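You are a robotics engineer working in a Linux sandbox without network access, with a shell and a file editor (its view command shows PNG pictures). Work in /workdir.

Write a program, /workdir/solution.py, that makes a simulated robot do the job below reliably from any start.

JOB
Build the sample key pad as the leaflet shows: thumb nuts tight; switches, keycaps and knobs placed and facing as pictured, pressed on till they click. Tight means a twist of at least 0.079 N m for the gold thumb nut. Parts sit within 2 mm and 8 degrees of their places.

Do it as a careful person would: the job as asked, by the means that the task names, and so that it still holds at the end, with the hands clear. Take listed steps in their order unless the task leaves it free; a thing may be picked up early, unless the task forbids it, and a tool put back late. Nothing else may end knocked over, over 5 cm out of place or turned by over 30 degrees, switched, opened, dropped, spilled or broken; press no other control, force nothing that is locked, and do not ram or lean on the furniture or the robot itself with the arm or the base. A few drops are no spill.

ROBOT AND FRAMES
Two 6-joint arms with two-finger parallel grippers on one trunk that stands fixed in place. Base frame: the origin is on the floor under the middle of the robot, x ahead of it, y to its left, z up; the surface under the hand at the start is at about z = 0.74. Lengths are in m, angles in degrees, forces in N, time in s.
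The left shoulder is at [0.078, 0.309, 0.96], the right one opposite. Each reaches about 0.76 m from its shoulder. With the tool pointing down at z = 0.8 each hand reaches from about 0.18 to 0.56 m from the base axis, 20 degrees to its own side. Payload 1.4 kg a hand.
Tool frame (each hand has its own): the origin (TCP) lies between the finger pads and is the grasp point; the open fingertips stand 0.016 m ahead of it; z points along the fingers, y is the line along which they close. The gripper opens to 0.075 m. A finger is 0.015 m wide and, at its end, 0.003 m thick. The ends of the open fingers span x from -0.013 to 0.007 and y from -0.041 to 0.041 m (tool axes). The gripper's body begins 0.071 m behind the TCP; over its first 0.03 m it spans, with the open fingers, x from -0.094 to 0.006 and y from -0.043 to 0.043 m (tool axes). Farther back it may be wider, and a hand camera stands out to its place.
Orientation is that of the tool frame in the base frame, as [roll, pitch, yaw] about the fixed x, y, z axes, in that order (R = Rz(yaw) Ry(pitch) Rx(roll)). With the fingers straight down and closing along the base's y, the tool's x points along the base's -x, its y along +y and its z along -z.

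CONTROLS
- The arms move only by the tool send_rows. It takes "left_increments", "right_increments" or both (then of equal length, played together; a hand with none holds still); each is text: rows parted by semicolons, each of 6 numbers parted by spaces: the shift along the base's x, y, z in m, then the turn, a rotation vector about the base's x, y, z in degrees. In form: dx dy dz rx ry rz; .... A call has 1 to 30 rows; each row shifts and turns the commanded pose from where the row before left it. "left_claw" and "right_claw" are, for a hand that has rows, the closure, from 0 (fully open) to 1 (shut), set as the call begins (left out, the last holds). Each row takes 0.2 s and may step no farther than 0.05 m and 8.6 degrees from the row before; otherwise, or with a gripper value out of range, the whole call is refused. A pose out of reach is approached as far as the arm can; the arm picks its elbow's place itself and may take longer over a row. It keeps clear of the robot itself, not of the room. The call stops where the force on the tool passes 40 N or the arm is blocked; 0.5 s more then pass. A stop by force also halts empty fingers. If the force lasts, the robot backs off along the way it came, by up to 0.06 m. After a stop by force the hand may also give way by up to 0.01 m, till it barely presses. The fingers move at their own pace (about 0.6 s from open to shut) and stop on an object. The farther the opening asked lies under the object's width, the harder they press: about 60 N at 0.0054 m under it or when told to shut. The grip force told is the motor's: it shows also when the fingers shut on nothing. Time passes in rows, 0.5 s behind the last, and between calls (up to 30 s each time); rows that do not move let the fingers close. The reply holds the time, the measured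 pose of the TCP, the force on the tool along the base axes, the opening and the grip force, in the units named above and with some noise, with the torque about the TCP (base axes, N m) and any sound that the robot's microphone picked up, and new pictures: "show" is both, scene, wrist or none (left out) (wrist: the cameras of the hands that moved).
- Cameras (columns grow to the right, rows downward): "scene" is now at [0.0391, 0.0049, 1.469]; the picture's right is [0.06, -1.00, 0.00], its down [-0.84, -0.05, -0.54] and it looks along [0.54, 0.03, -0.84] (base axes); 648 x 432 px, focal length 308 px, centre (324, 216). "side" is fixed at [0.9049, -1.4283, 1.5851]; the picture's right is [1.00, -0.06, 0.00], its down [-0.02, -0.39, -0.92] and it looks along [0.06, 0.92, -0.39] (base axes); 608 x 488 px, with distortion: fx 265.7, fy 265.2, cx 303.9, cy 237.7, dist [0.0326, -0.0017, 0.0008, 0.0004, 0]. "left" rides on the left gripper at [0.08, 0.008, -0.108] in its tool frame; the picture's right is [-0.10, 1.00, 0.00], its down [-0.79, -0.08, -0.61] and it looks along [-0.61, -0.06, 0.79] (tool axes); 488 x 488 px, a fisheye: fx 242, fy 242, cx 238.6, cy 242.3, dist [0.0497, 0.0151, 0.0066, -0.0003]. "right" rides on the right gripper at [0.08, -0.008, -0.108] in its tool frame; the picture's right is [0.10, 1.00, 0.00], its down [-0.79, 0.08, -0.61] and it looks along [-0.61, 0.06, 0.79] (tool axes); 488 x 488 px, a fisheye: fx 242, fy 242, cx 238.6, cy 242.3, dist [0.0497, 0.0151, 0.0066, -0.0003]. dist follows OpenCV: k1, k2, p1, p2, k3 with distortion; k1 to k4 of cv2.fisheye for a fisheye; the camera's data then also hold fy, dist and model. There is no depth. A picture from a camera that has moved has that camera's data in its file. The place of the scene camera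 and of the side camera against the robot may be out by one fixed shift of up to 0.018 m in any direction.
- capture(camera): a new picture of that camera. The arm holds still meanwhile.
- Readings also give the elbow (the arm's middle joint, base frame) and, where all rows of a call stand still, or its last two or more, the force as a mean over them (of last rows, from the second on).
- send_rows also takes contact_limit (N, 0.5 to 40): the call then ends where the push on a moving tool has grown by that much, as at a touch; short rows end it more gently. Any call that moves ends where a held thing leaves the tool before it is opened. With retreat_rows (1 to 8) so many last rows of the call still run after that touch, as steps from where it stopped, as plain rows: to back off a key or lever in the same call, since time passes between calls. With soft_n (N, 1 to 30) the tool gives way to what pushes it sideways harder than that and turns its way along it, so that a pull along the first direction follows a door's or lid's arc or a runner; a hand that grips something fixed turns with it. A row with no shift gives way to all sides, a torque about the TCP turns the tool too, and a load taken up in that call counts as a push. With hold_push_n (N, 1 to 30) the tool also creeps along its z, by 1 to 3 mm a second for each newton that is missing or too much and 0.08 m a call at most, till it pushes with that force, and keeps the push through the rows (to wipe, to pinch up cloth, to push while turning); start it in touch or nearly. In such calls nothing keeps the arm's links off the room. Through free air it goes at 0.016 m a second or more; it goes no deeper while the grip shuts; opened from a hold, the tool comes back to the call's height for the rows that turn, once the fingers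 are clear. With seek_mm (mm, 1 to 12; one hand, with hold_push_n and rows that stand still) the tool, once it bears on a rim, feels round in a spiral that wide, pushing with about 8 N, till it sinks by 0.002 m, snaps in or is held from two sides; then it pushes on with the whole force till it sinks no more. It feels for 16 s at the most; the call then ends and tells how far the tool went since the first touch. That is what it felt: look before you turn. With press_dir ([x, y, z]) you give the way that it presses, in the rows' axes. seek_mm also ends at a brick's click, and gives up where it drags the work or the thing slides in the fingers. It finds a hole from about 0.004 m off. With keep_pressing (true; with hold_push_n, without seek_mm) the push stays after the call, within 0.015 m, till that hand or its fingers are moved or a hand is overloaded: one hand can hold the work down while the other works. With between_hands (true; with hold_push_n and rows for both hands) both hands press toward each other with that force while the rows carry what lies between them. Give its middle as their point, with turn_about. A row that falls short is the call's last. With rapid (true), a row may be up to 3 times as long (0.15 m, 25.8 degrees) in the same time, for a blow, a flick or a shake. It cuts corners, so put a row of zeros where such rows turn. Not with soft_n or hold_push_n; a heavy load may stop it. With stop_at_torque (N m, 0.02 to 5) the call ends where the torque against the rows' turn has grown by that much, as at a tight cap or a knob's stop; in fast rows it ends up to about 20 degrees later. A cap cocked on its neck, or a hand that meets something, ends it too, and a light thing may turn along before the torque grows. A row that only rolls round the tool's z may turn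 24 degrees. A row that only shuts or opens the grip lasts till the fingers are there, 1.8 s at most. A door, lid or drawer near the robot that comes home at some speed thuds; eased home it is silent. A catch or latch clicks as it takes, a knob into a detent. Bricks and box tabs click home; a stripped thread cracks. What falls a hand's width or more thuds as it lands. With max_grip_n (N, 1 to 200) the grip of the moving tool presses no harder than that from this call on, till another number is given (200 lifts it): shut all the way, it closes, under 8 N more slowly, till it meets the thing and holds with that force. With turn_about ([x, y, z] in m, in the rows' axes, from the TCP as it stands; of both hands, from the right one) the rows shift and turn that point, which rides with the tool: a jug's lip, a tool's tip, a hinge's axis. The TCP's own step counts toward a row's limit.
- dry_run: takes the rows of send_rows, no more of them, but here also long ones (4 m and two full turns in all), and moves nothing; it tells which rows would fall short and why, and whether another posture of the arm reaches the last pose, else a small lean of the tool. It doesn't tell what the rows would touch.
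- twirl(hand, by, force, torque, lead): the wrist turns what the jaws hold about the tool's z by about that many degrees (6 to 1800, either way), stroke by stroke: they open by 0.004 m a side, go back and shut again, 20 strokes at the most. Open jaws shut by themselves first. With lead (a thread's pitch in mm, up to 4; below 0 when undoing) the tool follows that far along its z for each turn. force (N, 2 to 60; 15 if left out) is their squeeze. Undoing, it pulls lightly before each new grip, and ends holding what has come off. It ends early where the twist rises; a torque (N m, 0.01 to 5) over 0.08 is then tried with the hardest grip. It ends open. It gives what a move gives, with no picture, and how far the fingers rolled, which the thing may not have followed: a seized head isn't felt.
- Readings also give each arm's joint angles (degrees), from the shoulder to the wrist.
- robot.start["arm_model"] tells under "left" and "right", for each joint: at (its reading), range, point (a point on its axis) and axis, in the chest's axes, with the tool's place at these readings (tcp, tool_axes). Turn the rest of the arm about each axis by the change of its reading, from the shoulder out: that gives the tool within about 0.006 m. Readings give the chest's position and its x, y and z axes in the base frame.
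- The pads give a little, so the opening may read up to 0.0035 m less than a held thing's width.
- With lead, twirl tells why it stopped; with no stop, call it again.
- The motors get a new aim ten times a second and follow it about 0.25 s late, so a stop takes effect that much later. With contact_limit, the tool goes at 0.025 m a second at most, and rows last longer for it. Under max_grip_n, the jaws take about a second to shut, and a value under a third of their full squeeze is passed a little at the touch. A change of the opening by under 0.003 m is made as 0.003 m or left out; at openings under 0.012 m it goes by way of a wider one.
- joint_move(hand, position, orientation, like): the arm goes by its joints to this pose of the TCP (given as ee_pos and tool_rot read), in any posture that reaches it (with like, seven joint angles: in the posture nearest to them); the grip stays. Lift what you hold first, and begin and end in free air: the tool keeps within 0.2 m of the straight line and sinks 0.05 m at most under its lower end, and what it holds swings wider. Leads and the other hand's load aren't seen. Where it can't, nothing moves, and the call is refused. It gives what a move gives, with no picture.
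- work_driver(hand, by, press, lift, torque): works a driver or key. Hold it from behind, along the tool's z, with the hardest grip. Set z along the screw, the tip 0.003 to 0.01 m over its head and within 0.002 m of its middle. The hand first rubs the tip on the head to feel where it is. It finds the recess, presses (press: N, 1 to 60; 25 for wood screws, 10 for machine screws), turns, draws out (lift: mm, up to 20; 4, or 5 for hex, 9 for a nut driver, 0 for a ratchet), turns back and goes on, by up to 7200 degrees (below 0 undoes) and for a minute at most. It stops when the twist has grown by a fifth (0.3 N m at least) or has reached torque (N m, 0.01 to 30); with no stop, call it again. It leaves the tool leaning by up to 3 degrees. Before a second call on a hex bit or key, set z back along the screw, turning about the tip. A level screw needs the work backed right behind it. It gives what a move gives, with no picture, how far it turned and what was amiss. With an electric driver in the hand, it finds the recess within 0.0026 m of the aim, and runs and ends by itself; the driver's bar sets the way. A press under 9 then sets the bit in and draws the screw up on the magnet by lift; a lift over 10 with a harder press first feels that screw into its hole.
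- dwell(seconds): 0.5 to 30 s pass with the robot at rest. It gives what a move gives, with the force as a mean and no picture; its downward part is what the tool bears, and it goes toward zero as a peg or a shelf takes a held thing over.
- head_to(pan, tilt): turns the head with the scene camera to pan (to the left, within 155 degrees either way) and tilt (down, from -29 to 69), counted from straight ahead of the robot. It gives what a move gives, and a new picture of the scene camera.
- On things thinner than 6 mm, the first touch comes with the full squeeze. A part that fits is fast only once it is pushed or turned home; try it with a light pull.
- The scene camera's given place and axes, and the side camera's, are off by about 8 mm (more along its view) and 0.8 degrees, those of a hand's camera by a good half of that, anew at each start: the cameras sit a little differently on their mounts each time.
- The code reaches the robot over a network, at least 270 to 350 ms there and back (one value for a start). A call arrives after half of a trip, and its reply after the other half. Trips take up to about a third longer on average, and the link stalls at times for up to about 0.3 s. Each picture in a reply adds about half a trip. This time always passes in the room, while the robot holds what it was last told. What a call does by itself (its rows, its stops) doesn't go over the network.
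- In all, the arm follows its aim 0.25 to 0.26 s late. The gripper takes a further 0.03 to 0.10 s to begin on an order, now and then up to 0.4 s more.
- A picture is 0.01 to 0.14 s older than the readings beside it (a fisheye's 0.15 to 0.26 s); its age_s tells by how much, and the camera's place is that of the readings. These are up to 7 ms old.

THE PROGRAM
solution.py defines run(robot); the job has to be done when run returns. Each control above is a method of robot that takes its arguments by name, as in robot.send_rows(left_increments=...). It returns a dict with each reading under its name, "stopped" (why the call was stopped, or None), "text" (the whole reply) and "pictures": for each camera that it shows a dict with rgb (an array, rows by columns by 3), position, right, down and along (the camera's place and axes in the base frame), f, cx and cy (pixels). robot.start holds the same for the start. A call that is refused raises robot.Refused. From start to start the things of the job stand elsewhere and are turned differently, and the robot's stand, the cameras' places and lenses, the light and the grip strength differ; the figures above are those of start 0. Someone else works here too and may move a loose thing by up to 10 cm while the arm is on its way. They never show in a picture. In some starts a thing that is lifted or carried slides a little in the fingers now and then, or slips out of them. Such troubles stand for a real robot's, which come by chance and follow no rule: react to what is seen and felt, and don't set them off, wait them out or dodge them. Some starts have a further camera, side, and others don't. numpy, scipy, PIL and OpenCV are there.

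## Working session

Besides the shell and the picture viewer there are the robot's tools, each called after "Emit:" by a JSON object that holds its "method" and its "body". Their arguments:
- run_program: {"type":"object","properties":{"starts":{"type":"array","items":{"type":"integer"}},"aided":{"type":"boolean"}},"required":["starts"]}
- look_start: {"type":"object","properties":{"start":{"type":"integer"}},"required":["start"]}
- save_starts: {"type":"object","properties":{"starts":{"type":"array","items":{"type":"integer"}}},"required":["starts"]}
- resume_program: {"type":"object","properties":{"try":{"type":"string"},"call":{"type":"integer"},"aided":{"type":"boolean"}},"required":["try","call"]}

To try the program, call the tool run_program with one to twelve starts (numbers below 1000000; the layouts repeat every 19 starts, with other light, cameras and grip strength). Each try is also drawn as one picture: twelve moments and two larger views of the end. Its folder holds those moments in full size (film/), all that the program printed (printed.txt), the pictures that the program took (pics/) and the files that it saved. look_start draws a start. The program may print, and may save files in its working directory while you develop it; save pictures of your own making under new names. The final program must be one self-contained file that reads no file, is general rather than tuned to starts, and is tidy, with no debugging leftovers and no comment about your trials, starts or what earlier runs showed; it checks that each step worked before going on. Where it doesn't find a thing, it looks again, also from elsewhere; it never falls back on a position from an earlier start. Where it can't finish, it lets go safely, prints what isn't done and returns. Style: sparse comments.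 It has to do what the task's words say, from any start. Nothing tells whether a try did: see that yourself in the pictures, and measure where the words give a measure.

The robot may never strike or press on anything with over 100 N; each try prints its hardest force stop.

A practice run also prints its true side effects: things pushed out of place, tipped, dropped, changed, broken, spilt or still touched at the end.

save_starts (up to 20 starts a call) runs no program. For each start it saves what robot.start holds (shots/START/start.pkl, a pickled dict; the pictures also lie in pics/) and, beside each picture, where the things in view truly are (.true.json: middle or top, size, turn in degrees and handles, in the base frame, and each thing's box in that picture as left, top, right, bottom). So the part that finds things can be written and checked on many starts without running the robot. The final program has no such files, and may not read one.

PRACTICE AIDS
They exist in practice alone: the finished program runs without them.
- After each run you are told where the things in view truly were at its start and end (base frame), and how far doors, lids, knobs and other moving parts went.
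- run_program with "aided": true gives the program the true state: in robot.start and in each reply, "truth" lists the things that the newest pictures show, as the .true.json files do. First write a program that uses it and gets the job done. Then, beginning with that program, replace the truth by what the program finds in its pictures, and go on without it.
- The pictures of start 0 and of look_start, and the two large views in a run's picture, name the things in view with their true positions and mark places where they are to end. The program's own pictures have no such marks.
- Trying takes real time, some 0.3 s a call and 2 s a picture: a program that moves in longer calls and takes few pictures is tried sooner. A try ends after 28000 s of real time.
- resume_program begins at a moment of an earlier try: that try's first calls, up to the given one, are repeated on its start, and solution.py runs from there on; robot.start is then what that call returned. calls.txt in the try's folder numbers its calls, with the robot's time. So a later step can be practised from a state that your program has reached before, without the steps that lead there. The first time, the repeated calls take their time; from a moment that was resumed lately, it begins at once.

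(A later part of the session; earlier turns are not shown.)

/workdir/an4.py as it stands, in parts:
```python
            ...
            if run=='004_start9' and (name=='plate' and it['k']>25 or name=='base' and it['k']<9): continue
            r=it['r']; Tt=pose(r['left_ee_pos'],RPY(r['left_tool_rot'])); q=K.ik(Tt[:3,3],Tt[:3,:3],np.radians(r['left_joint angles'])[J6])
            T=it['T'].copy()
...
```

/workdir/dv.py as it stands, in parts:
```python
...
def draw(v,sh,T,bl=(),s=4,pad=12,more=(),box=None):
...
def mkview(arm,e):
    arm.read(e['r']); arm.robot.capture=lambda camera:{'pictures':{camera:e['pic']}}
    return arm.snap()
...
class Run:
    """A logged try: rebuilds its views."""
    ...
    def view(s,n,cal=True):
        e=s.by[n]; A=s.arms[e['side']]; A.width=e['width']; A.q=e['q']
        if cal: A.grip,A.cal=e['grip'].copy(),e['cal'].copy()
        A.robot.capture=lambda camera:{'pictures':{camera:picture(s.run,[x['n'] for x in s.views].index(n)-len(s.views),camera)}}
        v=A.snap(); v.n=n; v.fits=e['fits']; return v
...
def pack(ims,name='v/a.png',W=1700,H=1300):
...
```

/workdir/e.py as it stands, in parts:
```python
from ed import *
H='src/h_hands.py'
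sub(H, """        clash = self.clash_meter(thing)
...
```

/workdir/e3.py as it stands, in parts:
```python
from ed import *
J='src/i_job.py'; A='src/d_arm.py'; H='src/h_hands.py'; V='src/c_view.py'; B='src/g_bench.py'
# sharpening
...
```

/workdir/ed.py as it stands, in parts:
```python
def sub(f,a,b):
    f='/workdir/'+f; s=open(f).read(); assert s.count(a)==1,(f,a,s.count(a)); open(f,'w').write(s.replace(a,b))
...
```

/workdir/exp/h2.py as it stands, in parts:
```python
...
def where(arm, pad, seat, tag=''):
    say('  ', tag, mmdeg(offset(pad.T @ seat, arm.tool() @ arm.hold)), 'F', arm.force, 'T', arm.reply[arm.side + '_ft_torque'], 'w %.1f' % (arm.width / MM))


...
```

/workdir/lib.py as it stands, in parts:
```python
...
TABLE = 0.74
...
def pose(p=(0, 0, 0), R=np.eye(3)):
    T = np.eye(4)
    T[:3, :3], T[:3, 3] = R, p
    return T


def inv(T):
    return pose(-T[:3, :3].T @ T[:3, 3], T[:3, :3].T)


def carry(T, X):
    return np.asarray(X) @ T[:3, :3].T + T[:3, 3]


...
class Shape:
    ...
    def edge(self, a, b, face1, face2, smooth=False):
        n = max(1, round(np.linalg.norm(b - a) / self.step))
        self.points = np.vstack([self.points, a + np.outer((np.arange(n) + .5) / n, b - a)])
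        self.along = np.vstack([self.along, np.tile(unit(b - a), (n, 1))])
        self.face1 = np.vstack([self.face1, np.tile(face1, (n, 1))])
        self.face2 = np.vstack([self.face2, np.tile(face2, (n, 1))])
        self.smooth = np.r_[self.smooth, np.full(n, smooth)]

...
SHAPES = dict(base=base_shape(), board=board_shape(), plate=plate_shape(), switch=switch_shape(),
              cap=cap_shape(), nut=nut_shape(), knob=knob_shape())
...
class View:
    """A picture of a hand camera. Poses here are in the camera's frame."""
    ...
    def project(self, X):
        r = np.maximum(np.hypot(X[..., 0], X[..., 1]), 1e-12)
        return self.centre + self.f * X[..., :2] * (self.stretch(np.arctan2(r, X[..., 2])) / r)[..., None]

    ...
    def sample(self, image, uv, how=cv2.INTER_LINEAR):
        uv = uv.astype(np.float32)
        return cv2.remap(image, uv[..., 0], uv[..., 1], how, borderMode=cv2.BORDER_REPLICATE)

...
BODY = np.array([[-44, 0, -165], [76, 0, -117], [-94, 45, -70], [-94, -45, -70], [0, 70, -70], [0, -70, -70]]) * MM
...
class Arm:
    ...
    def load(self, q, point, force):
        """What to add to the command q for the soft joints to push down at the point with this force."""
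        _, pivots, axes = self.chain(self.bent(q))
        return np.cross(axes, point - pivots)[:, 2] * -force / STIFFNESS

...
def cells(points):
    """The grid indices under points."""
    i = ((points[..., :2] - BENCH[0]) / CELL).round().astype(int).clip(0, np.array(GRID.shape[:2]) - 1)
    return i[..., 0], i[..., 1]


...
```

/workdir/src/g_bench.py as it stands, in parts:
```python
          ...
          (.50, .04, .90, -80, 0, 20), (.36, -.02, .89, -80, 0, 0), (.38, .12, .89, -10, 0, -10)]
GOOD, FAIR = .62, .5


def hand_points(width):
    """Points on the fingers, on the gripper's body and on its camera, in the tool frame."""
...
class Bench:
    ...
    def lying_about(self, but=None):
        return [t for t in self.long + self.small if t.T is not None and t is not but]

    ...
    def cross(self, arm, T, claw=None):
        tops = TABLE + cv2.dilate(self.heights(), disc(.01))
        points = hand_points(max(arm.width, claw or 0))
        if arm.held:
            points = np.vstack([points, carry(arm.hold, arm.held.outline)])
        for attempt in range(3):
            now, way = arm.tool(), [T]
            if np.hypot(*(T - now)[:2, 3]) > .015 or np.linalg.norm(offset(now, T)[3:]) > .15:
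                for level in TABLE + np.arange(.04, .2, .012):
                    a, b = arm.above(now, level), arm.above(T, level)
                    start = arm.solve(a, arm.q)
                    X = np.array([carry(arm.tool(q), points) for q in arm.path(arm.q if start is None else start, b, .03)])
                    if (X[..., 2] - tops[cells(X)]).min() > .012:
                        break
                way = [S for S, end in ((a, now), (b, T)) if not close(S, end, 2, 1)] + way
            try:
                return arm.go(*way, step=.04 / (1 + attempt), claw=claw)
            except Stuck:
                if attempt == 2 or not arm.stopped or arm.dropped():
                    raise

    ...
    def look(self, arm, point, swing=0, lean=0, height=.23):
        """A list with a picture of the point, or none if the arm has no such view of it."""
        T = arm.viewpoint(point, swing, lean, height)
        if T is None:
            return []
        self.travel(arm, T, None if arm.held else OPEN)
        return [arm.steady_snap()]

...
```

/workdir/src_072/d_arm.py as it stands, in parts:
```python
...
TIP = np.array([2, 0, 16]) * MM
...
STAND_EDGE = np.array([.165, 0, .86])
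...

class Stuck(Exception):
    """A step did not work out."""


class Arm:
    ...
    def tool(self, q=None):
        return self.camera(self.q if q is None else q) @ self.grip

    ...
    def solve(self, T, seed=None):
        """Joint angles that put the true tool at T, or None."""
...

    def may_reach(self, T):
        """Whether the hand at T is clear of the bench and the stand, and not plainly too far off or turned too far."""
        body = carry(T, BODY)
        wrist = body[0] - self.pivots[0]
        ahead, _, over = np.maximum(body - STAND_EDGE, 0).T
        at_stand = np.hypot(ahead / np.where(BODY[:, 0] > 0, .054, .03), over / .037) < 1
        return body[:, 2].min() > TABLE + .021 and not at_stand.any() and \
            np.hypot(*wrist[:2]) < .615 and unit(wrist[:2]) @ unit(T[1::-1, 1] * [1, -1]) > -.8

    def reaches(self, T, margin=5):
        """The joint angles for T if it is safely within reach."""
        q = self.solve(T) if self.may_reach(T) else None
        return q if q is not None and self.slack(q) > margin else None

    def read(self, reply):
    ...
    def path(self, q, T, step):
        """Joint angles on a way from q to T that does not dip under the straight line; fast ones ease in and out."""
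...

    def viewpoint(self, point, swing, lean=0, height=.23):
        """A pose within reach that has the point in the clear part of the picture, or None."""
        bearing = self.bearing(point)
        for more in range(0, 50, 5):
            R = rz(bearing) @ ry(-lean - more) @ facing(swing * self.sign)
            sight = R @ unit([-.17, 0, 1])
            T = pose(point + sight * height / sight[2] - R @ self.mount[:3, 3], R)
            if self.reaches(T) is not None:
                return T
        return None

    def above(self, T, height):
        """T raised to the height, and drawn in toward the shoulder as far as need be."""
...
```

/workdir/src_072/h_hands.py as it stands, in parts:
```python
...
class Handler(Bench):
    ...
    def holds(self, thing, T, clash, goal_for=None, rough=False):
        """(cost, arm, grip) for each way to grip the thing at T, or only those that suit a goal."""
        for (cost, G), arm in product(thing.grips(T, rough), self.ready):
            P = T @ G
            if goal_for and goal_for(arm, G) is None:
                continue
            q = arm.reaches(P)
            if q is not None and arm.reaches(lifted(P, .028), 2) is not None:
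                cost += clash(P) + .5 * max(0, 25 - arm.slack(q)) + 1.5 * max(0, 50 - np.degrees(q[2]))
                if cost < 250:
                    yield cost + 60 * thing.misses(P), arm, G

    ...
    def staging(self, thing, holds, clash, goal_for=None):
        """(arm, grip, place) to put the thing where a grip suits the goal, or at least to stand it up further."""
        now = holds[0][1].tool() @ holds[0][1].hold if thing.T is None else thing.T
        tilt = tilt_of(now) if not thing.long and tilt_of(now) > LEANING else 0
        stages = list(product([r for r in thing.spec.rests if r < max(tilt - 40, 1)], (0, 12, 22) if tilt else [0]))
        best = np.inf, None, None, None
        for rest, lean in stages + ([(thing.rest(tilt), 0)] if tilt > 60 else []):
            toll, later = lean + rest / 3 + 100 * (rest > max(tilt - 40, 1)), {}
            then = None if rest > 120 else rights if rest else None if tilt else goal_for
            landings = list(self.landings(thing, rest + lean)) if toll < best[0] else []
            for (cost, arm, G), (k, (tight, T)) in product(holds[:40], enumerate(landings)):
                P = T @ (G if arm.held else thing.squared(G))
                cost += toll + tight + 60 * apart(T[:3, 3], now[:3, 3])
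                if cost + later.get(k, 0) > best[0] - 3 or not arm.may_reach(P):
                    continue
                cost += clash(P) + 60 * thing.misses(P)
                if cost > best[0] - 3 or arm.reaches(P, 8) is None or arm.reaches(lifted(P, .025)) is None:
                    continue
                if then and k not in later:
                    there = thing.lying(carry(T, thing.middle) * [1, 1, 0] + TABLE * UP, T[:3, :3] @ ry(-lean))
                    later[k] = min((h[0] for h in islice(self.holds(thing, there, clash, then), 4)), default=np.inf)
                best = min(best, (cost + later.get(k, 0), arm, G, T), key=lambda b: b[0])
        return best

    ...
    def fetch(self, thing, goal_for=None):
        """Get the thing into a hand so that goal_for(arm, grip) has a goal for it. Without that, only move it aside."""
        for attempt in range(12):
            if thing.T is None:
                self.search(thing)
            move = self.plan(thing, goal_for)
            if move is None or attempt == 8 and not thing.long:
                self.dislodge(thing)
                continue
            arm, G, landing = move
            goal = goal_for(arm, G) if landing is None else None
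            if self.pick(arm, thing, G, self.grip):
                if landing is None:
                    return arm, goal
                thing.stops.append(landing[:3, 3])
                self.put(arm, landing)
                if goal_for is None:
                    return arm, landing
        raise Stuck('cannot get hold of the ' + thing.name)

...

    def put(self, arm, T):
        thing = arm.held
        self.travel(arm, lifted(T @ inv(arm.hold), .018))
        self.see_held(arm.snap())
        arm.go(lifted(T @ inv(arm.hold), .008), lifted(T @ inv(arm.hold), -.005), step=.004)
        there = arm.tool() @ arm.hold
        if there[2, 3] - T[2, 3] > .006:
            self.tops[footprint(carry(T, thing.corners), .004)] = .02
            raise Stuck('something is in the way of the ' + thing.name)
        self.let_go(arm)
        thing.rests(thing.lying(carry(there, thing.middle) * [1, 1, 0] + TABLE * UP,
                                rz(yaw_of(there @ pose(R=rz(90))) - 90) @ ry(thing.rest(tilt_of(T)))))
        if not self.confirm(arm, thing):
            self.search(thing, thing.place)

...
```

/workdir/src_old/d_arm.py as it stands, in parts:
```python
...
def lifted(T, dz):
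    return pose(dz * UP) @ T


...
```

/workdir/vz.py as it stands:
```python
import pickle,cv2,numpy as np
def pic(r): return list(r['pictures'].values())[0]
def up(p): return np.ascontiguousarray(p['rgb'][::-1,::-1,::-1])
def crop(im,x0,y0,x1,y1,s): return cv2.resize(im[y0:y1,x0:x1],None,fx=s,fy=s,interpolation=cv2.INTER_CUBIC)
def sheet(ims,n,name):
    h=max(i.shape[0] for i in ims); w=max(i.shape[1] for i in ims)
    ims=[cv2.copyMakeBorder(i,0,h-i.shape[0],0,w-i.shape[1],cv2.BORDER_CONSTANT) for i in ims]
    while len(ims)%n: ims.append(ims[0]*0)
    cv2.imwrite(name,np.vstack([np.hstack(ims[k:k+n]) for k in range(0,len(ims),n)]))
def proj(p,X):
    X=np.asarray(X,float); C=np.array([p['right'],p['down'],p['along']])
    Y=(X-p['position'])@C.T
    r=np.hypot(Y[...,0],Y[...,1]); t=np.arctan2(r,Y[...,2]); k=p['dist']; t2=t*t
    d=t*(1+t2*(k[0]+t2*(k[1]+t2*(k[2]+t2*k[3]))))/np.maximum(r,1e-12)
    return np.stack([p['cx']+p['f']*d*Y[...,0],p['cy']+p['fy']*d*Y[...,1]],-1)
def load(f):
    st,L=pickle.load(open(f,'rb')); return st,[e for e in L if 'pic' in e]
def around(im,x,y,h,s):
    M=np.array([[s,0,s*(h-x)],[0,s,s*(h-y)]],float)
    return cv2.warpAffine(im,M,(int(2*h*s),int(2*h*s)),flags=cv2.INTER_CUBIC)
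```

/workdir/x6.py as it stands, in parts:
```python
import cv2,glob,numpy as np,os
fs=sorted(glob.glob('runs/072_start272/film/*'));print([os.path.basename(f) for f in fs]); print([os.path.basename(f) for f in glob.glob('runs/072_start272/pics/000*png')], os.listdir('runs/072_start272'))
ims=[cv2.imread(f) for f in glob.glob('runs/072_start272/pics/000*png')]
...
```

View /workdir/v/a.png

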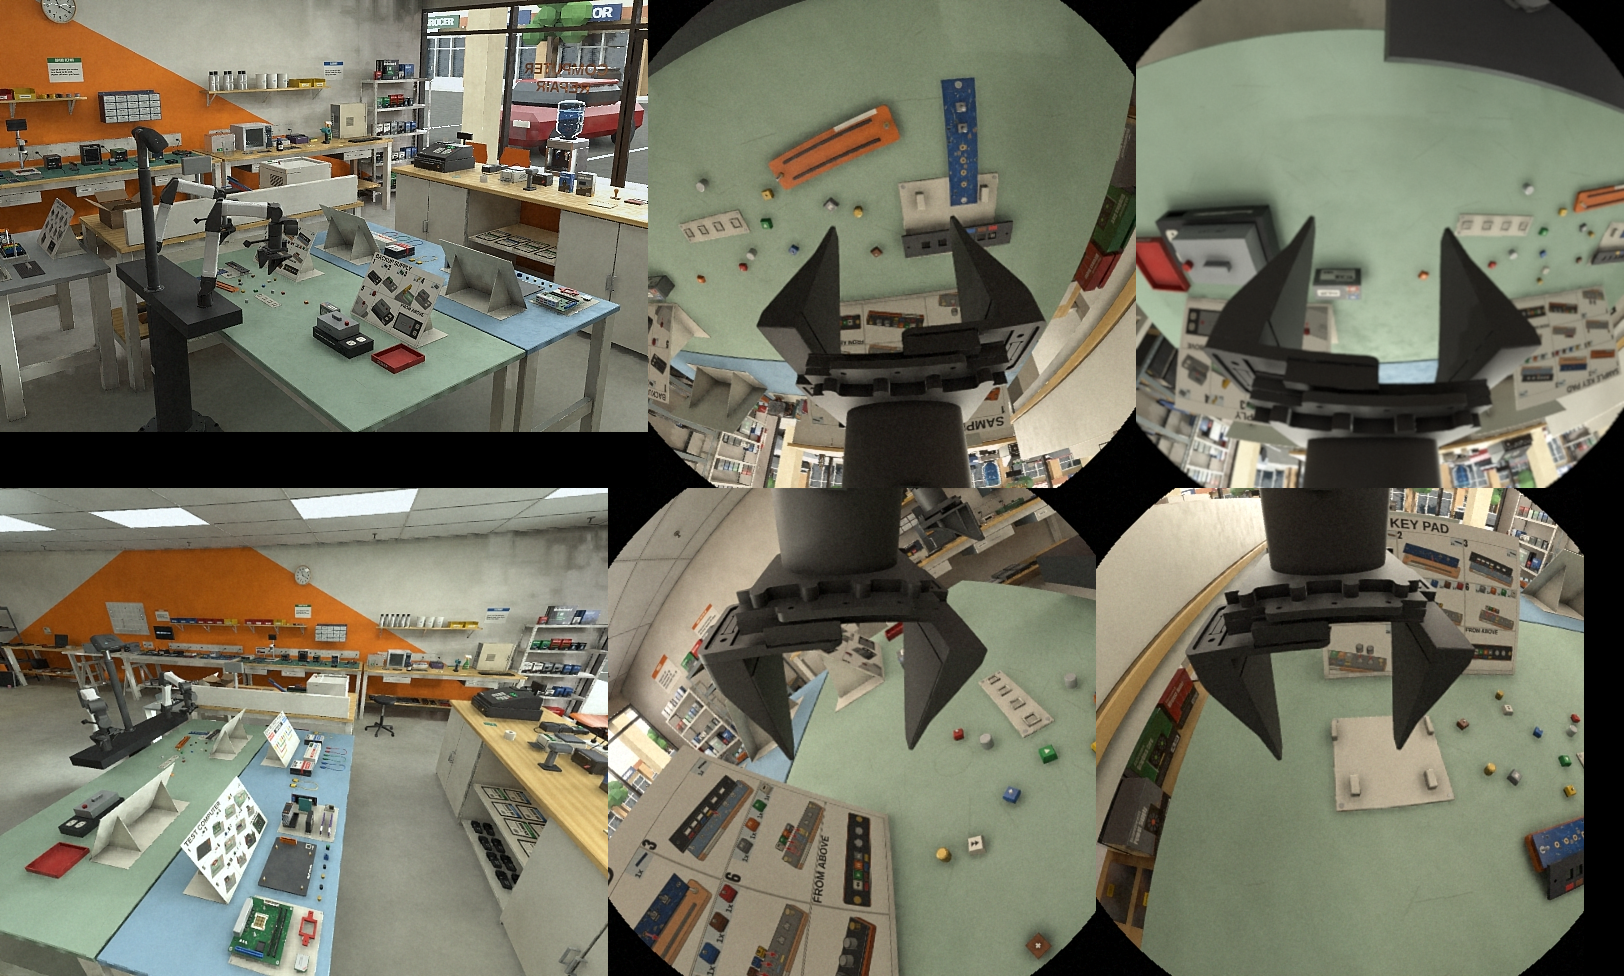

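```bash
cd /workdir; export OMP_NUM_THREADS=1 OPENBLAS_NUM_THREADS=1; cat > x7.py <<'EOF'
from dv import *
import glob,json
for run,n in (('072_start273',181),('072_start272',171),('072_start273',523)):
    R=Run(run); r=next(x[3] for x in R.log if x[0]==n)
    T=pose(r['left_ee_pos'],Rotation.from_euler('xyz',r['left_tool_rot'],degrees=True).as_matrix())
    X=carry(T,np.vstack([hand_points(.075),BODY])); k=X[:,1].argmax(); print(run,n,X[k],np.vstack([hand_points(.075),BODY])[k], carry(T,BODY).round(3)[:,1], r['left_ft_torque'])
# plan views of the bench's left end, from the left start pictures
ims=[]
G=np.stack(np.meshgrid(np.arange(.1,.8,.003),np.arange(.2,.95,.003),indexing='ij'),-1)
for s in range(19):
    f=glob.glob(f'shots/{s}/start.pkl')
    if not f: continue
    st=pickle.load(open(f[0],'rb')); v=View(st['pictures']['left'])
    X=carry(inv(v.told),np.dstack([G,np.full(G.shape[:2],TABLE)]))
    im=v.sample((v.rgb*v.gain).clip(0,255).astype(np.uint8),v.project(X))[...,::-1].copy()
    for y in (.5,.6,.7): j=int((y-.2)/.003); im[::3,j]=(0,255,255)
    im=im[::-1,::-1].copy(); cv2.putText(im,str(s),(3,14),0,.5,(0,0,255),2); ims.append(im)
pack(ims,W=1760)
mx=[]
for f in glob.glob('shots/*/pics/*left.true.json'):
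    for t in json.load(open(f)) if isinstance(json.load(open(f)),list) else json.load(open(f)).get('things',[]):
        c=t.get('centre') or t.get('middle') or t.get('top')
        if c and any(k in t['name'] for k in ('pad b','switch','cap','nut','knob')): mx.append((c[1],c[0],t['name'],f.split('/')[1]))
print(sorted(mx)[-8:],sorted(mx)[:3])
EOF
python3 x7.py
```

```text
072_start273 181 [0.53 0.61 1.  ] [-0.09  0.04 -0.07] [0.56 0.49 0.61 0.54 0.59 0.47] [1.77, 0.37, -1.62]
072_start272 171 [0.54 0.6  1.02] [-0.09  0.04 -0.07] [0.55 0.49 0.6  0.52 0.58 0.46] [0.25, 0.03, -0.23]
072_start273 523 [0.54 0.6  0.99] [-0.09  0.04 -0.07] [0.53 0.48 0.6  0.52 0.58 0.46] [0.04, 0.01, -0.02]
[(0.456, 0.522, 'switch plate', '1015'), (0.456, 0.522, 'switch plate', '1034'), (0.456, 0.522, 'switch plate', '8'), (0.471, 0.413, 'key pad board', '1015'), (0.471, 0.413, 'key pad board', '1034'), (0.471, 0.413, 'key pad board', '1053'), (0.471, 0.413, 'key pad board', '1072'), (0.471, 0.413, 'key pad board', '8')] [(-0.772, 0.445, 'red thumb nut', '1000'), (-0.772, 0.445, 'red thumb nut', '1014'), (-0.772, 0.445, 'red thumb nut', '12')]
```

View /workdir/v/a.png

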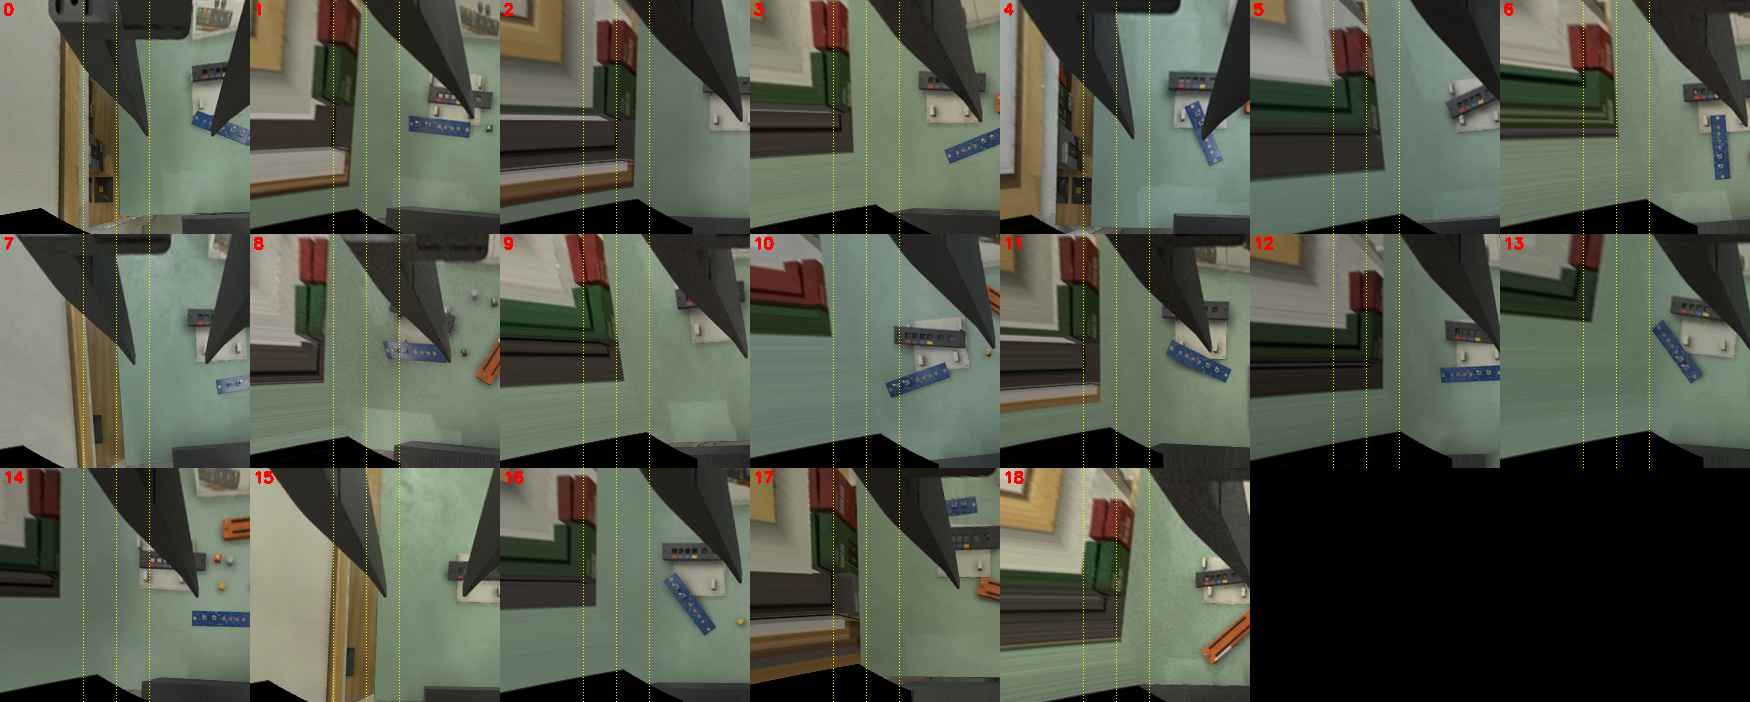

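```bash
cd /workdir; export OMP_NUM_THREADS=1 OPENBLAS_NUM_THREADS=1; for s in 265 268 272; do echo "== $s"; awk '/CASE long/{f=1} f' runs/072_start$s/dev.txt | grep -v "try q\|held q\|grip miss" | cut -c1-210 | head -48; done
```

```text
== 265
[356 694s] CASE long OK [([0.323, -0.003, 0.755], -75.0, 0)] [([0.322, -0.002, 0.766], -75.0, 0)] [([0.322, -0.003, 0.76], -75.0, 0)]
[356 694s] plan white cap tilt 0 right at [ 578. -181.  758.] swing -30 tilt 29 clash 0 via right at [ 501. -150.  758.] swing -48 tilt 29
[359 703s]   confirm white cap True pics 1 q 0.74 moved [ 1.4 -2.1 -0.3 -0.2 -0.4 -1.3]
[366 714s]   grip True w 16.6 off [-2.  -0.   1.3 -0.7 -0.6 -0.7]
[373 725s]   confirm white cap True pics 1 q 0.78 moved [-0.4 -1.7 -0.3 -0.1 -0.1 -0.1]
[373 725s]   put white cap [ 0.6 -2.1 -0.3 -0.1 -0.1 -0.1]
[373 725s] plan white cap tilt 0 right at [ 503. -150.  757.] swing 41 tilt 0 clash 0 direct
[376 732s]   confirm white cap True pics 2 q 0.64 moved [ 2.3  4.1  0.3  0.2 -0.3 -1.6]
[381 740s]   grip True w 17.0 off [-2.6 -0.1 -0.6 -0.3  0.2  0.2]
[386 749s] DROPPED white cap [([0.192, -0.117, 0.749], -145.0, 96)] [([0.323, -0.003, 0.755], -75.0, 0)]
[386 749s]   STUCK fumbled
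[386 749s]   SEARCH white cap
[392 760s]   found white cap [ 0.19 -0.12  0.75] tilt 88 [([0.192, -0.117, 0.749], -145.0, 96)]
[392 760s] plan NONE white cap [ 0.19 -0.12  0.75] tilt 88
[392 760s]   PINCH right at [ 200. -123.  757.] swing -77 tilt 29 clash 0
[394 767s]   confirm white cap True pics 1 q 0.91 moved [ 0.  -0.2 -1.3  0.5 -1.6 -1.3]
[397 773s]   pinched True w 18.1
[402 783s]   SEARCH white cap
[408 794s]   found white cap [ 0.33 -0.27  0.75] tilt 175 [([0.329, -0.271, 0.752], 108.0, 89)]
[408 794s] plan white cap tilt 175 right at [ 331. -271.  757.] swing -37 tilt 0 clash 0 via right at [ 337. -282.  756.] swing -93 tilt 4
[410 801s]   confirm white cap True pics 1 q 0.82 moved [-1.4 -0.1  0.7 -4.9 -3.   0.1]
[415 808s]   grip True w 17.4 off [-0.6 -0.2  1.3 -0.3  0.8  1.1]
[422 821s]   confirm white cap True pics 1 q 0.78 moved [-0.7 -0.2 -0.1  0.6 -0.1 -1.9]
[422 821s]   put white cap [-0.8  1.5 -0.1  0.6 -0.1 -2. ]
[422 821s] plan white cap tilt 179 right at [ 334. -270.  757.] swing 85 tilt 29 clash 0 via right at [ 315. -255.  761.] swing -69 tilt 47
[425 832s]   confirm white cap True pics 1 q 0.95 moved [ 2.7  1.6 -0.2  0.2  1.3  0.1]
[432 843s]   grip True w 17.0 off [-0.  -0.2 -0.5 -0.1 -0.2  0.1]
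[433 849s]    >> send_rows right hand out of reach, approached as far as the arm can: row 21 (row 21: the arm would meet the robot's body; short by 0.002 m and 4.0 degrees)
[434 849s]   STUCK the right arm was stopped on its way
[435 851s]    >> send_rows right hand out of reach, approached as far as the arm can: row 3 (row 3: the arm would meet the robot's body; short by 0.001 m and 4.0 degrees)
[436 851s]   STUCK the right arm was stopped on its way
[437 853s]    >> send_rows right hand out of reach, approached as far as the arm can: row 3 (row 3: the arm would meet the robot's body; short by 0.001 m and 4.0 degrees)
[438 853s]   STUCK the right arm was stopped on its way
[439 855s]   STUCK no room to put down the white cap
[440 857s]   STUCK no room to put down the white cap
[441 859s]   STUCK no room to put down the white cap
[441 859s] CASE small white cap FAILED
[442 861s]   STUCK no room to put down the white cap
[443 863s]   STUCK no room to put down the white cap
[444 865s]   STUCK no room to put down the white cap
[445 867s]   STUCK no room to put down the white cap
[446 869s]   STUCK no room to put down the white cap
[446 869s] CASE small silver knob FAILED
== 268
[335 619s] CASE long OK [([0.326, 0.008, 0.755], -85.0, 0)] [([0.325, 0.009, 0.766], -85.0, 0)] [([0.326, 0.009, 0.76], -85.0, 0)]
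[335 619s] plan yellow switch tilt 0 right at [ 566. -234.  758.] swing 55 tilt 15 clash 0 via right at [ 487. -152.  758.] swing -19 tilt 14
[338 630s]   confirm yellow switch True pics 1 q 0.66 moved [ 0.1 -0.8 -0.5 -0.1 -0.3 -1.2]
[343 637s]   grip True w 14.6 off [-1.9  0.1 -0.4  0.2  0.2 -0.5]
[350 650s]   confirm yellow switch True pics 1 q 0.71 moved [ 0.4 -0.1  0.   0.1 -0.3  0.5]
[350 650s]   put yellow switch [ 1.  -0.4  0.   0.1 -0.3  0.4]
[350 650s] plan yellow switch tilt 0 right at [ 491. -152.  762.] swing -18 tilt 0 clash 0 direct
[352 654s]   confirm yellow switch True pics 1 q 0.60 moved [ 0.  -0.5 -0.  -0.   0.1 -1.4]
[359 665s]   grip True w 14.6 off [-1.7 -0.   1.1  0.   0.2 -0.2]
[364 674s] DROPPED yellow switch [([0.234, -0.169, 0.748], -155.0, 0)] [([0.326, 0.008, 0.755], -85.0, 0)]
[364 674s]   STUCK fumbled
[364 674s]   SEARCH yellow switch
[370 681s]   found yellow switch [ 0.23 -0.17  0.75] tilt 0 [([0.234, -0.169, 0.748], -155.0, 0)]
[370 681s] plan yellow switch tilt 0 right at [ 235. -164.  758.] swing -11 tilt 15 clash 0 via right at [ 365. -240.  758.] swing -11 tilt 14
[372 685s]   confirm yellow switch True pics 1 q 0.63 moved [-0.6  0.3  0.3  0.   0.2 -2.1]
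[377 692s]   grip True w 14.6 off [-0.4 -0.1 -1.3 -0.1 -0.  -0.5]
[384 703s]   confirm yellow switch True pics 1 q 0.63 moved [ 0.6 -0.   0.3 -0.1  0.1 -0.4]
[384 703s]   put yellow switch [-0.  -0.1  0.3 -0.1  0.1 -0.5]
[384 703s] plan yellow switch tilt 0 right at [ 362. -240.  762.] swing -11 tilt 0 clash 0 direct
[386 706s]   confirm yellow switch True pics 1 q 0.65 moved [ 0.3  0.6 -0.2 -0.  -0.  -0.4]
[393 716s]   grip True w 14.6 off [-0.4  0.1 -0.1 -0.1 -0.1 -0.1]
[401 727s]   confirm yellow switch True pics 1 q 0.66 moved [-0.5  0.   0.1 -0.1  0.   0.3]
[401 727s]   put yellow switch [-0.5  0.4  0.1 -0.1  0.   0.4]
[401 727s] CASE small yellow switch OK
[401 727s] plan silver knob tilt 0 right at [572. -28. 757.] swing -27 tilt 30 clash 0 via right at [ 484. -152.  758.] swing -19 tilt 29
[403 734s]   confirm silver knob True pics 1 q 0.68 moved [-1.8 -0.2  0.5 -0.1  0.1 -2.5]
[408 740s]   grip True w 16.9 off [-1.3  0.   0.7 -0.   0.3 -0. ]
[415 752s]   confirm silver knob True pics 1 q 0.64 moved [-0.7  0.1 -0.1 -0.2  0.2 -0.9]
[415 752s]   put silver knob [-0.7  0.8 -0.1 -0.2  0.2 -0.9]
[415 752s] plan silver knob tilt 0 right at [ 489. -151.  757.] swing -19 tilt 0 clash 0 direct
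[417 758s]   confirm silver knob True pics 1 q 0.51 moved [ 1.   0.1 -0.1  0.1 -0.1  0.3]
[422 765s]   grip True w 16.8 off [-0.4 -0.1 -0.5  0.   0.7  0. ]
[427 775s] DROPPED silver knob [([0.233, -0.081, 0.748], 71.0, 0), ([0.649, 0.04, 0.749], 109.0, 90)] [([0.326, 0.008, 0.755], -85.0, 0)]
[427 775s]   STUCK fumbled
[427 775s]   SEARCH silver knob
[434 794s]   found silver knob [0.64 0.05 0.75] tilt 88 [([0.233, -0.081, 0.748], 71.0, 0), ([0.649, 0.04, 0.749], 109.0, 90)]
[434 794s] plan silver knob tilt 88 left at [634.  48. 756.] swing 42 tilt 49 clash 0 via left at [403. -19. 756.] swing -105 tilt 27
[438 800s]   confirm silver knob True pics 3 q 0.35 moved [ 0.5  0.5  7.9  0.7 -0.7  0.6]
[443 811s]   grip True w 16.7 off [-0.   0.3 -0.2  0.  -0.1 -0. ]
[447 824s]   STUCK something is in the way of the silver knob
[451 832s]   STUCK something is in the way of the silver knob
[455 839s]   STUCK something is in the way of the silver knob
[459 848s]   STUCK something is in the way of the silver knob
[459 848s] CASE small silver knob FAILED
== 272
[377 694s] CASE long FAILED [([0.319, 0.0, 0.755], -89.0, 0)] [([0.319, 0.0, 0.766], -89.0, 0)] [([0.278, -0.008, 0.752], -89.0, 25)]
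[377 694s] plan blue switch tilt 0 right at [491. -34. 761.] swing 97 tilt 0 clash 0 direct
[380 711s]   confirm blue switch True pics 1 q 0.52 moved [ 2.4 -2.2  0.9 -0.   0.2 -1.7]
[391 728s]   grip True w 14.5 off [-0.6 -0.   0.7 -0.1 -0.8 -0. ]
[396 740s] DROPPED blue switch [([0.203, -0.076, 0.748], -163.0, 90)] [([0.319, 0.0, 0.755], -89.0, 0)]
[396 740s]   STUCK fumbled
[396 740s]   SEARCH blue switch
[402 750s]   found blue switch [ 0.19 -0.08  0.75] tilt 95 [([0.203, -0.076, 0.748], -163.0, 90)]
[402 750s] plan NONE blue switch [ 0.19 -0.08  0.75] tilt 95
[402 750s]   PINCH right at [197. -78. 757.] swing -72 tilt 30 clash 0
[405 759s]   confirm blue switch True pics 2 q 0.74 moved [ 0.6  1.4  4.2 -0.3 -6.2  4.3]
[419 781s] plan blue switch tilt 94 right at [193. -75. 767.] swing -42 tilt 30 clash 0 via right at [ 348. -233.  756.] swing 106 tilt 34
[423 785s]   confirm blue switch True pics 3 q 0.90 moved [ 9.6  2.4 -0.2  1.7 -2.1  4.5]
[423 785s] plan blue switch tilt 92 right at [194. -77. 758.] swing -44 tilt 30 clash 21 via right at [ 348. -233.  757.] swing 106 tilt 32
[425 789s]   confirm blue switch True pics 1 q 0.85 moved [ 0.4  0.6 -0.5 -0.  -0.7 -1.4]
[436 804s]   grip True w 14.5 off [-0.9 -0.4  1.5  0.4 -1.7 -0. ]
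[439 813s]   STUCK something is in the way of the blue switch
[448 833s]   confirm blue switch True pics 1 q 0.83 moved [-0.4 -1.1  0.1 -0.   2.1 -0. ]
[448 833s]   put blue switch [-0.4 -0.8  0.3 -0.1  2.1 -0. ]
[448 833s] plan blue switch tilt 92 right at [ 333. -281.  757.] swing 116 tilt 30 clash 5 via right at [ 332. -295.  758.] swing 58 tilt 50
[451 844s]   confirm blue switch True pics 1 q 0.74 moved [ 0.1  3.1 -1.7 -0.2 -1.5  1.7]
[456 851s]   grip True w 14.5 off [ 0.5 -0.3 -0.4 -0.4 -0.2  0.1]
[464 865s]   confirm blue switch True pics 2 q 0.71 moved [-2.7 -3.1 -0.6  0.7  0.  -1.3]
[464 865s]   put blue switch [ -1.   -2.2  -2.3   0.8 -12.   -1.4]
[464 865s] plan blue switch tilt 0 right at [ 338. -290.  761.] swing 56 tilt 0 clash 0 direct
[466 870s]   confirm blue switch True pics 1 q 0.55 moved [ 3.8 -1.8  0.7 -0.1 -0.4  0.7]
[473 882s]   grip True w 14.5 off [-2.1  0.  -0.7 -0.1  0.3  0.1]
[481 895s]   confirm blue switch True pics 1 q 0.56 moved [-0.6 -1.1  0.  -0.   0.1 -0.9]
[481 895s]   put blue switch [-0.7 -0.9  0.  -0.   0.1 -0.8]
[481 895s] CASE small blue switch OK
[481 895s] plan silver knob tilt 0 right at [ 329. -152.  757.] swing -35 tilt 0 clash 0 direct
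[486 899s]   confirm silver knob True pics 4 q 0.48 moved [-3.7  1.3 -0.1 -0.9  3.1 -0.1]
[493 915s]   grip True w 16.8 off [-2.4  0.1  1.5 -0.  -0.1  0. ]
[498 925s] DROPPED silver knob [([0.502, -0.121, 0.748], 87.0, 0), ([0.622, -0.224, 0.749], -120.0, 90)] [([0.319, 0.0, 0.755], -89.0, 0)]
[498 925s]   STUCK fumbled
[498 925s]   SEARCH silver knob
[524 982s]   found silver knob [ 0.6  -0.24  0.75] tilt 85 [([0.502, -0.121, 0.748], 87.0, 0), ([0.622, -0.224, 0.749], -120.0, 90)]
[524 982s] plan silver knob tilt 85 right at [ 602. -236.  757.] swing -39 tilt 42 clash 0 via right at [ 480. -222.  756.] swing -101 tilt 31
[529 988s]   confirm silver knob True pics 4 q 0.36 moved [ 2.  -0.6 16.7 -2.8 -0.8 -0.3]
[529 988s] plan silver knob tilt 84 right at [ 587. -227.  756.] swing -37 tilt 41 clash 1 via right at [ 480. -222.  756.] swing -101 tilt 30
[532 998s]   confirm silver knob True pics 2 q 0.28 moved [0.7 0.9 2.  0.5 0.8 0.4]
[537 1005s]   grip True w 16.3 off [-2.3 -0.3  0.1 -0.   1.   0. ]
[540 1014s]   STUCK something is in the way of the silver knob
[544 1023s]   STUCK something is in the way of the silver knob
[545 1024s]   STUCK no room to put down the silver knob
[546 1026s]   STUCK no room to put down the silver knob
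[546 1026s] CASE small silver knob FAILED
```

```bash
cd /workdir; export OMP_NUM_THREADS=1 OPENBLAS_NUM_THREADS=1; cat > x3.py <<'EOF'
from ed import *
sub('src/d_arm.py','''    def may_reach(self, T):
        """Whether the hand at T is clear of the bench and the stand, and not plainly too far off or turned too far."""
        body = carry(T, BODY)
        wrist = body[0] - self.pivots[0]
        ahead, _, over = np.maximum(body - STAND_EDGE, 0).T
        at_stand = np.hypot(ahead / np.where(BODY[:, 0] > 0, .054, .03), over / .037) < 1
''','''    def may_reach(self, T, snug=False):
        """Whether the hand at T is clear of the bench and the stand, and not plainly too far off or turned too far."""
        body = carry(T, BODY)
        wrist = body[0] - self.pivots[0]
        ahead, _, over = np.maximum(body - STAND_EDGE, 0).T
        ahead = ahead / np.where(BODY[:, 0] > 0, .054, .03)
        at_stand = (np.hypot(ahead, over / .037) if snug else np.maximum(ahead, over / .04)) < 1
''')
sub('src/d_arm.py','''    def reaches(self, T, margin=5):
        """The joint angles for T if it is safely within reach."""
        q = self.solve(T) if self.may_reach(T) else None
''','''    def reaches(self, T, margin=5, snug=False):
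        """The joint angles for T if it is safely within reach; a snug pose comes nearer to the stand's edge."""
        q = self.solve(T) if self.may_reach(T, snug) else None
''')
sub('src/d_arm.py','''    def viewpoint(self, point, swing, lean=0, height=.23):
        """A pose within reach that has the point in the clear part of the picture, or None."""
''','''    def viewpoint(self, point, swing, lean, height, side):
        """A pose within reach, no farther out than side, that has the point in the clear part of the picture, or None."""
''')
sub('src/d_arm.py','''            if self.reaches(T) is not None:
                return T
        return None

    def above''','''            if np.abs(carry(T, [*BODY, TIP])[:, 1]).max() < side and self.reaches(T) is not None:
                return T
        return None

    def above''')
sub('src/g_bench.py','''        T = arm.viewpoint(point, swing, lean, height)
''','''        side = max([SIDE] + [abs(carry(t.T, t.corners)[:, 1]).max() + .1 for t in self.lying_about()])
        T = arm.viewpoint(point, swing, lean, height, side)
''')
sub('src/g_bench.py','''GOOD, FAIR = .62, .5
''','''SIDE = .52  # shelves may stand farther out than this, unless parts lie there
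GOOD, FAIR = .62, .5
''')
sub('src/h_hands.py','''            q = arm.reaches(P)
            if q is not None and arm.reaches(lifted(P, .028), 2) is not None:
''','''            q = arm.reaches(P, 5, rough)
            if q is not None and arm.reaches(lifted(P, .028), 2, rough) is not None:
''')
sub('src/h_hands.py','''        for rest, lean in stages + ([(thing.rest(tilt), 0)] if tilt > 60 else []):
''','''        stages += [(r, 0) for r in thing.spec.rests if r and (thing.T is None or tilt > 60 and r == thing.rest(tilt))]
        for rest, lean in stages:
''')
sub('src/h_hands.py','''    def put(self, arm, T):
        thing = arm.held
''','''    def put(self, arm, T, leeway=.006):
        thing = arm.held
''')
sub('src/h_hands.py','''        if there[2, 3] - T[2, 3] > .006:
''','''        if there[2, 3] - T[2, 3] > leeway:
''')
sub('src/h_hands.py','''                self.put(arm, landing)
                thing.missed.pop()''','''                self.put(arm, landing, .006 if thing.long else .02)  # a small part may stick out of the fingers
                thing.missed.pop()''')
EOF
python3 x3.py; sh lib.sh; cat > x8.py <<'EOF'
from dv import *
R=Run('072_start265'); A=R.arms['right']; v=R.view(432)
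r=next(x[3] for x in R.log if x[0]==433); A.read(r); print('265 body at refusal',carry(A.tool(),BODY).round(3), A.may_reach(A.tool()), r['right_elbow'])
for run,n in (('072_start268',446),('072_start272',539)):
    R=Run(run)
ims=[]
for run,ns in (('072_start268',(434,438,440,443,445,449)),('072_start272',(524,529,532,537,539,542))):
    R=Run(run)
    for n in ns:
        n=min(R.by,key=lambda k:abs(k-n)); v=R.view(n); f=v.fits[-1] if n not in (434,524) else max(v.fits,key=lambda f:f[3])
        uv=v.project(carry(f[2],[0,0,.008])); im=draw(v,SHAPES['knob'],f[2],v.hand,s=3,box=np.r_[uv-45,uv+45]); cv2.putText(im,'%d q%.2f'%(n,f[3]),(3,14),0,.5,(255,255,255),1); ims.append(im)
pack(ims)
EOF
python3 x8.py
```

```text
265 body at refusal [[ 0.3  -0.16  0.91]
 [ 0.19 -0.21  0.86]
 [ 0.36 -0.18  0.82]
 [ 0.37 -0.25  0.88]
 [ 0.27 -0.17  0.79]
 [ 0.28 -0.28  0.88]] False [0.1798, -0.227, 1.1951]
```

View /workdir/v/a.png

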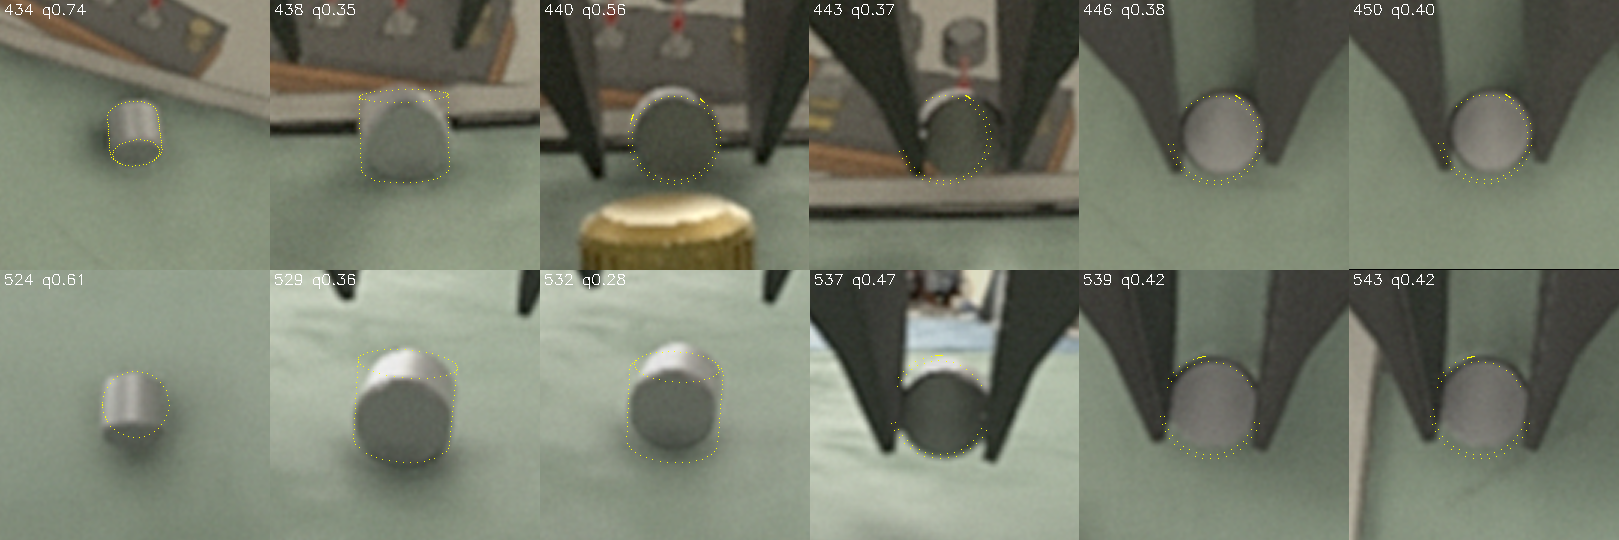

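```bash
cd /workdir; export OMP_NUM_THREADS=1 OPENBLAS_NUM_THREADS=1; cat > x3.py <<'EOF'
from ed import *
sub('src/d_arm.py','''        ahead, _, over = np.maximum(body - STAND_EDGE, 0).T
        ahead = ahead / np.where(BODY[:, 0] > 0, .054, .03)
        at_stand = (np.hypot(ahead, over / .037) if snug else np.maximum(ahead, over / .04)) < 1
        return body[:, 2].min() > TABLE + .021 and not at_stand.any() and \\
''','''        return body[:, 2].min() > TABLE + .021 and not at_stand(T, snug) and \\
''')
sub('src/d_arm.py','''class Stuck(Exception):''','''def at_stand(T, snug=False):
    """Whether the hand at T is too near the robot's stand; a snug pose may come nearer to its edge."""
    ahead, _, over = np.maximum(carry(T, BODY) - STAND_EDGE, 0).T
    ahead = ahead / np.where(BODY[:, 0] > 0, .054, .03)
    return (np.hypot(ahead, over / .037) if snug else np.maximum(ahead, over / .04)).min() < 1


class Stuck(Exception):''')
sub('src/d_arm.py','''safely within reach; a snug pose comes nearer to the stand's edge."""''','''safely within reach."""''')
sub('src/g_bench.py','''                    X = np.array([carry(arm.tool(q), points) for q in arm.path(arm.q if start is None else start, b, .03)])
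                    if (X[..., 2] - tops[cells(X)]).min() > .012:
''','''                    poses = [arm.tool(q) for q in arm.path(arm.q if start is None else start, b, .03)]
                    X = np.array([carry(S, points) for S in poses])
                    if (X[..., 2] - tops[cells(X)]).min() > .012 and not any(at_stand(S, True) for S in poses):
''')
EOF
python3 x3.py; sh lib.sh; cat w2.py | head -40; ls runs/072_start272/ runs/067*/ | head -30
```

```text
from dv import *
import time
st=pickle.load(open('shots/275/start.pkl','rb'))
J=Job(Fake(st)); J.ready=J.arms; J.tops=np.where(GRID[...,0]<.18,.13,0).astype(np.float32)
J.base.rests(pose([.337,-.03,TABLE],rz(-92)))
t=J.small[4]
for y in (.054,-.15,.3):
  for x in (.17,.18,.19,.2,.215):
    row=''
    for tilt,yaw in [(0,0),(0,45),(76,0),(76,45),(76,90),(76,135),(145,90)]:
        t.rests(t.lying(np.array([x,y,TABLE]),rz(yaw)@ry(tilt))); c=J.clash_meter(t)
        a=[min((h[0] for h in J.holds(t,t.T,c,rough=r)),default=999) for r in (False,True)]
        row+=' %3d/%3d'%tuple(a)
    print(x,y,row,flush=True)
runs/067_start1016/:
calls.txt
ck_00.pkl
ck_01.pkl
ck_02.pkl
ck_03.pkl
ck_04.pkl
ck_05.pkl
ck_06.pkl
ck_07.pkl
ck_08.pkl
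ck_09.pkl
ck_10.pkl
ck_11.pkl
ck_12.pkl
ck_13.pkl
ck_14.pkl
ck_15.pkl
dev.txt
film
film.png
log.pkl
pics
printed.txt
sent.pkl
solution.py

runs/067_start254/:
calls.txt
ck_00.pkl
```

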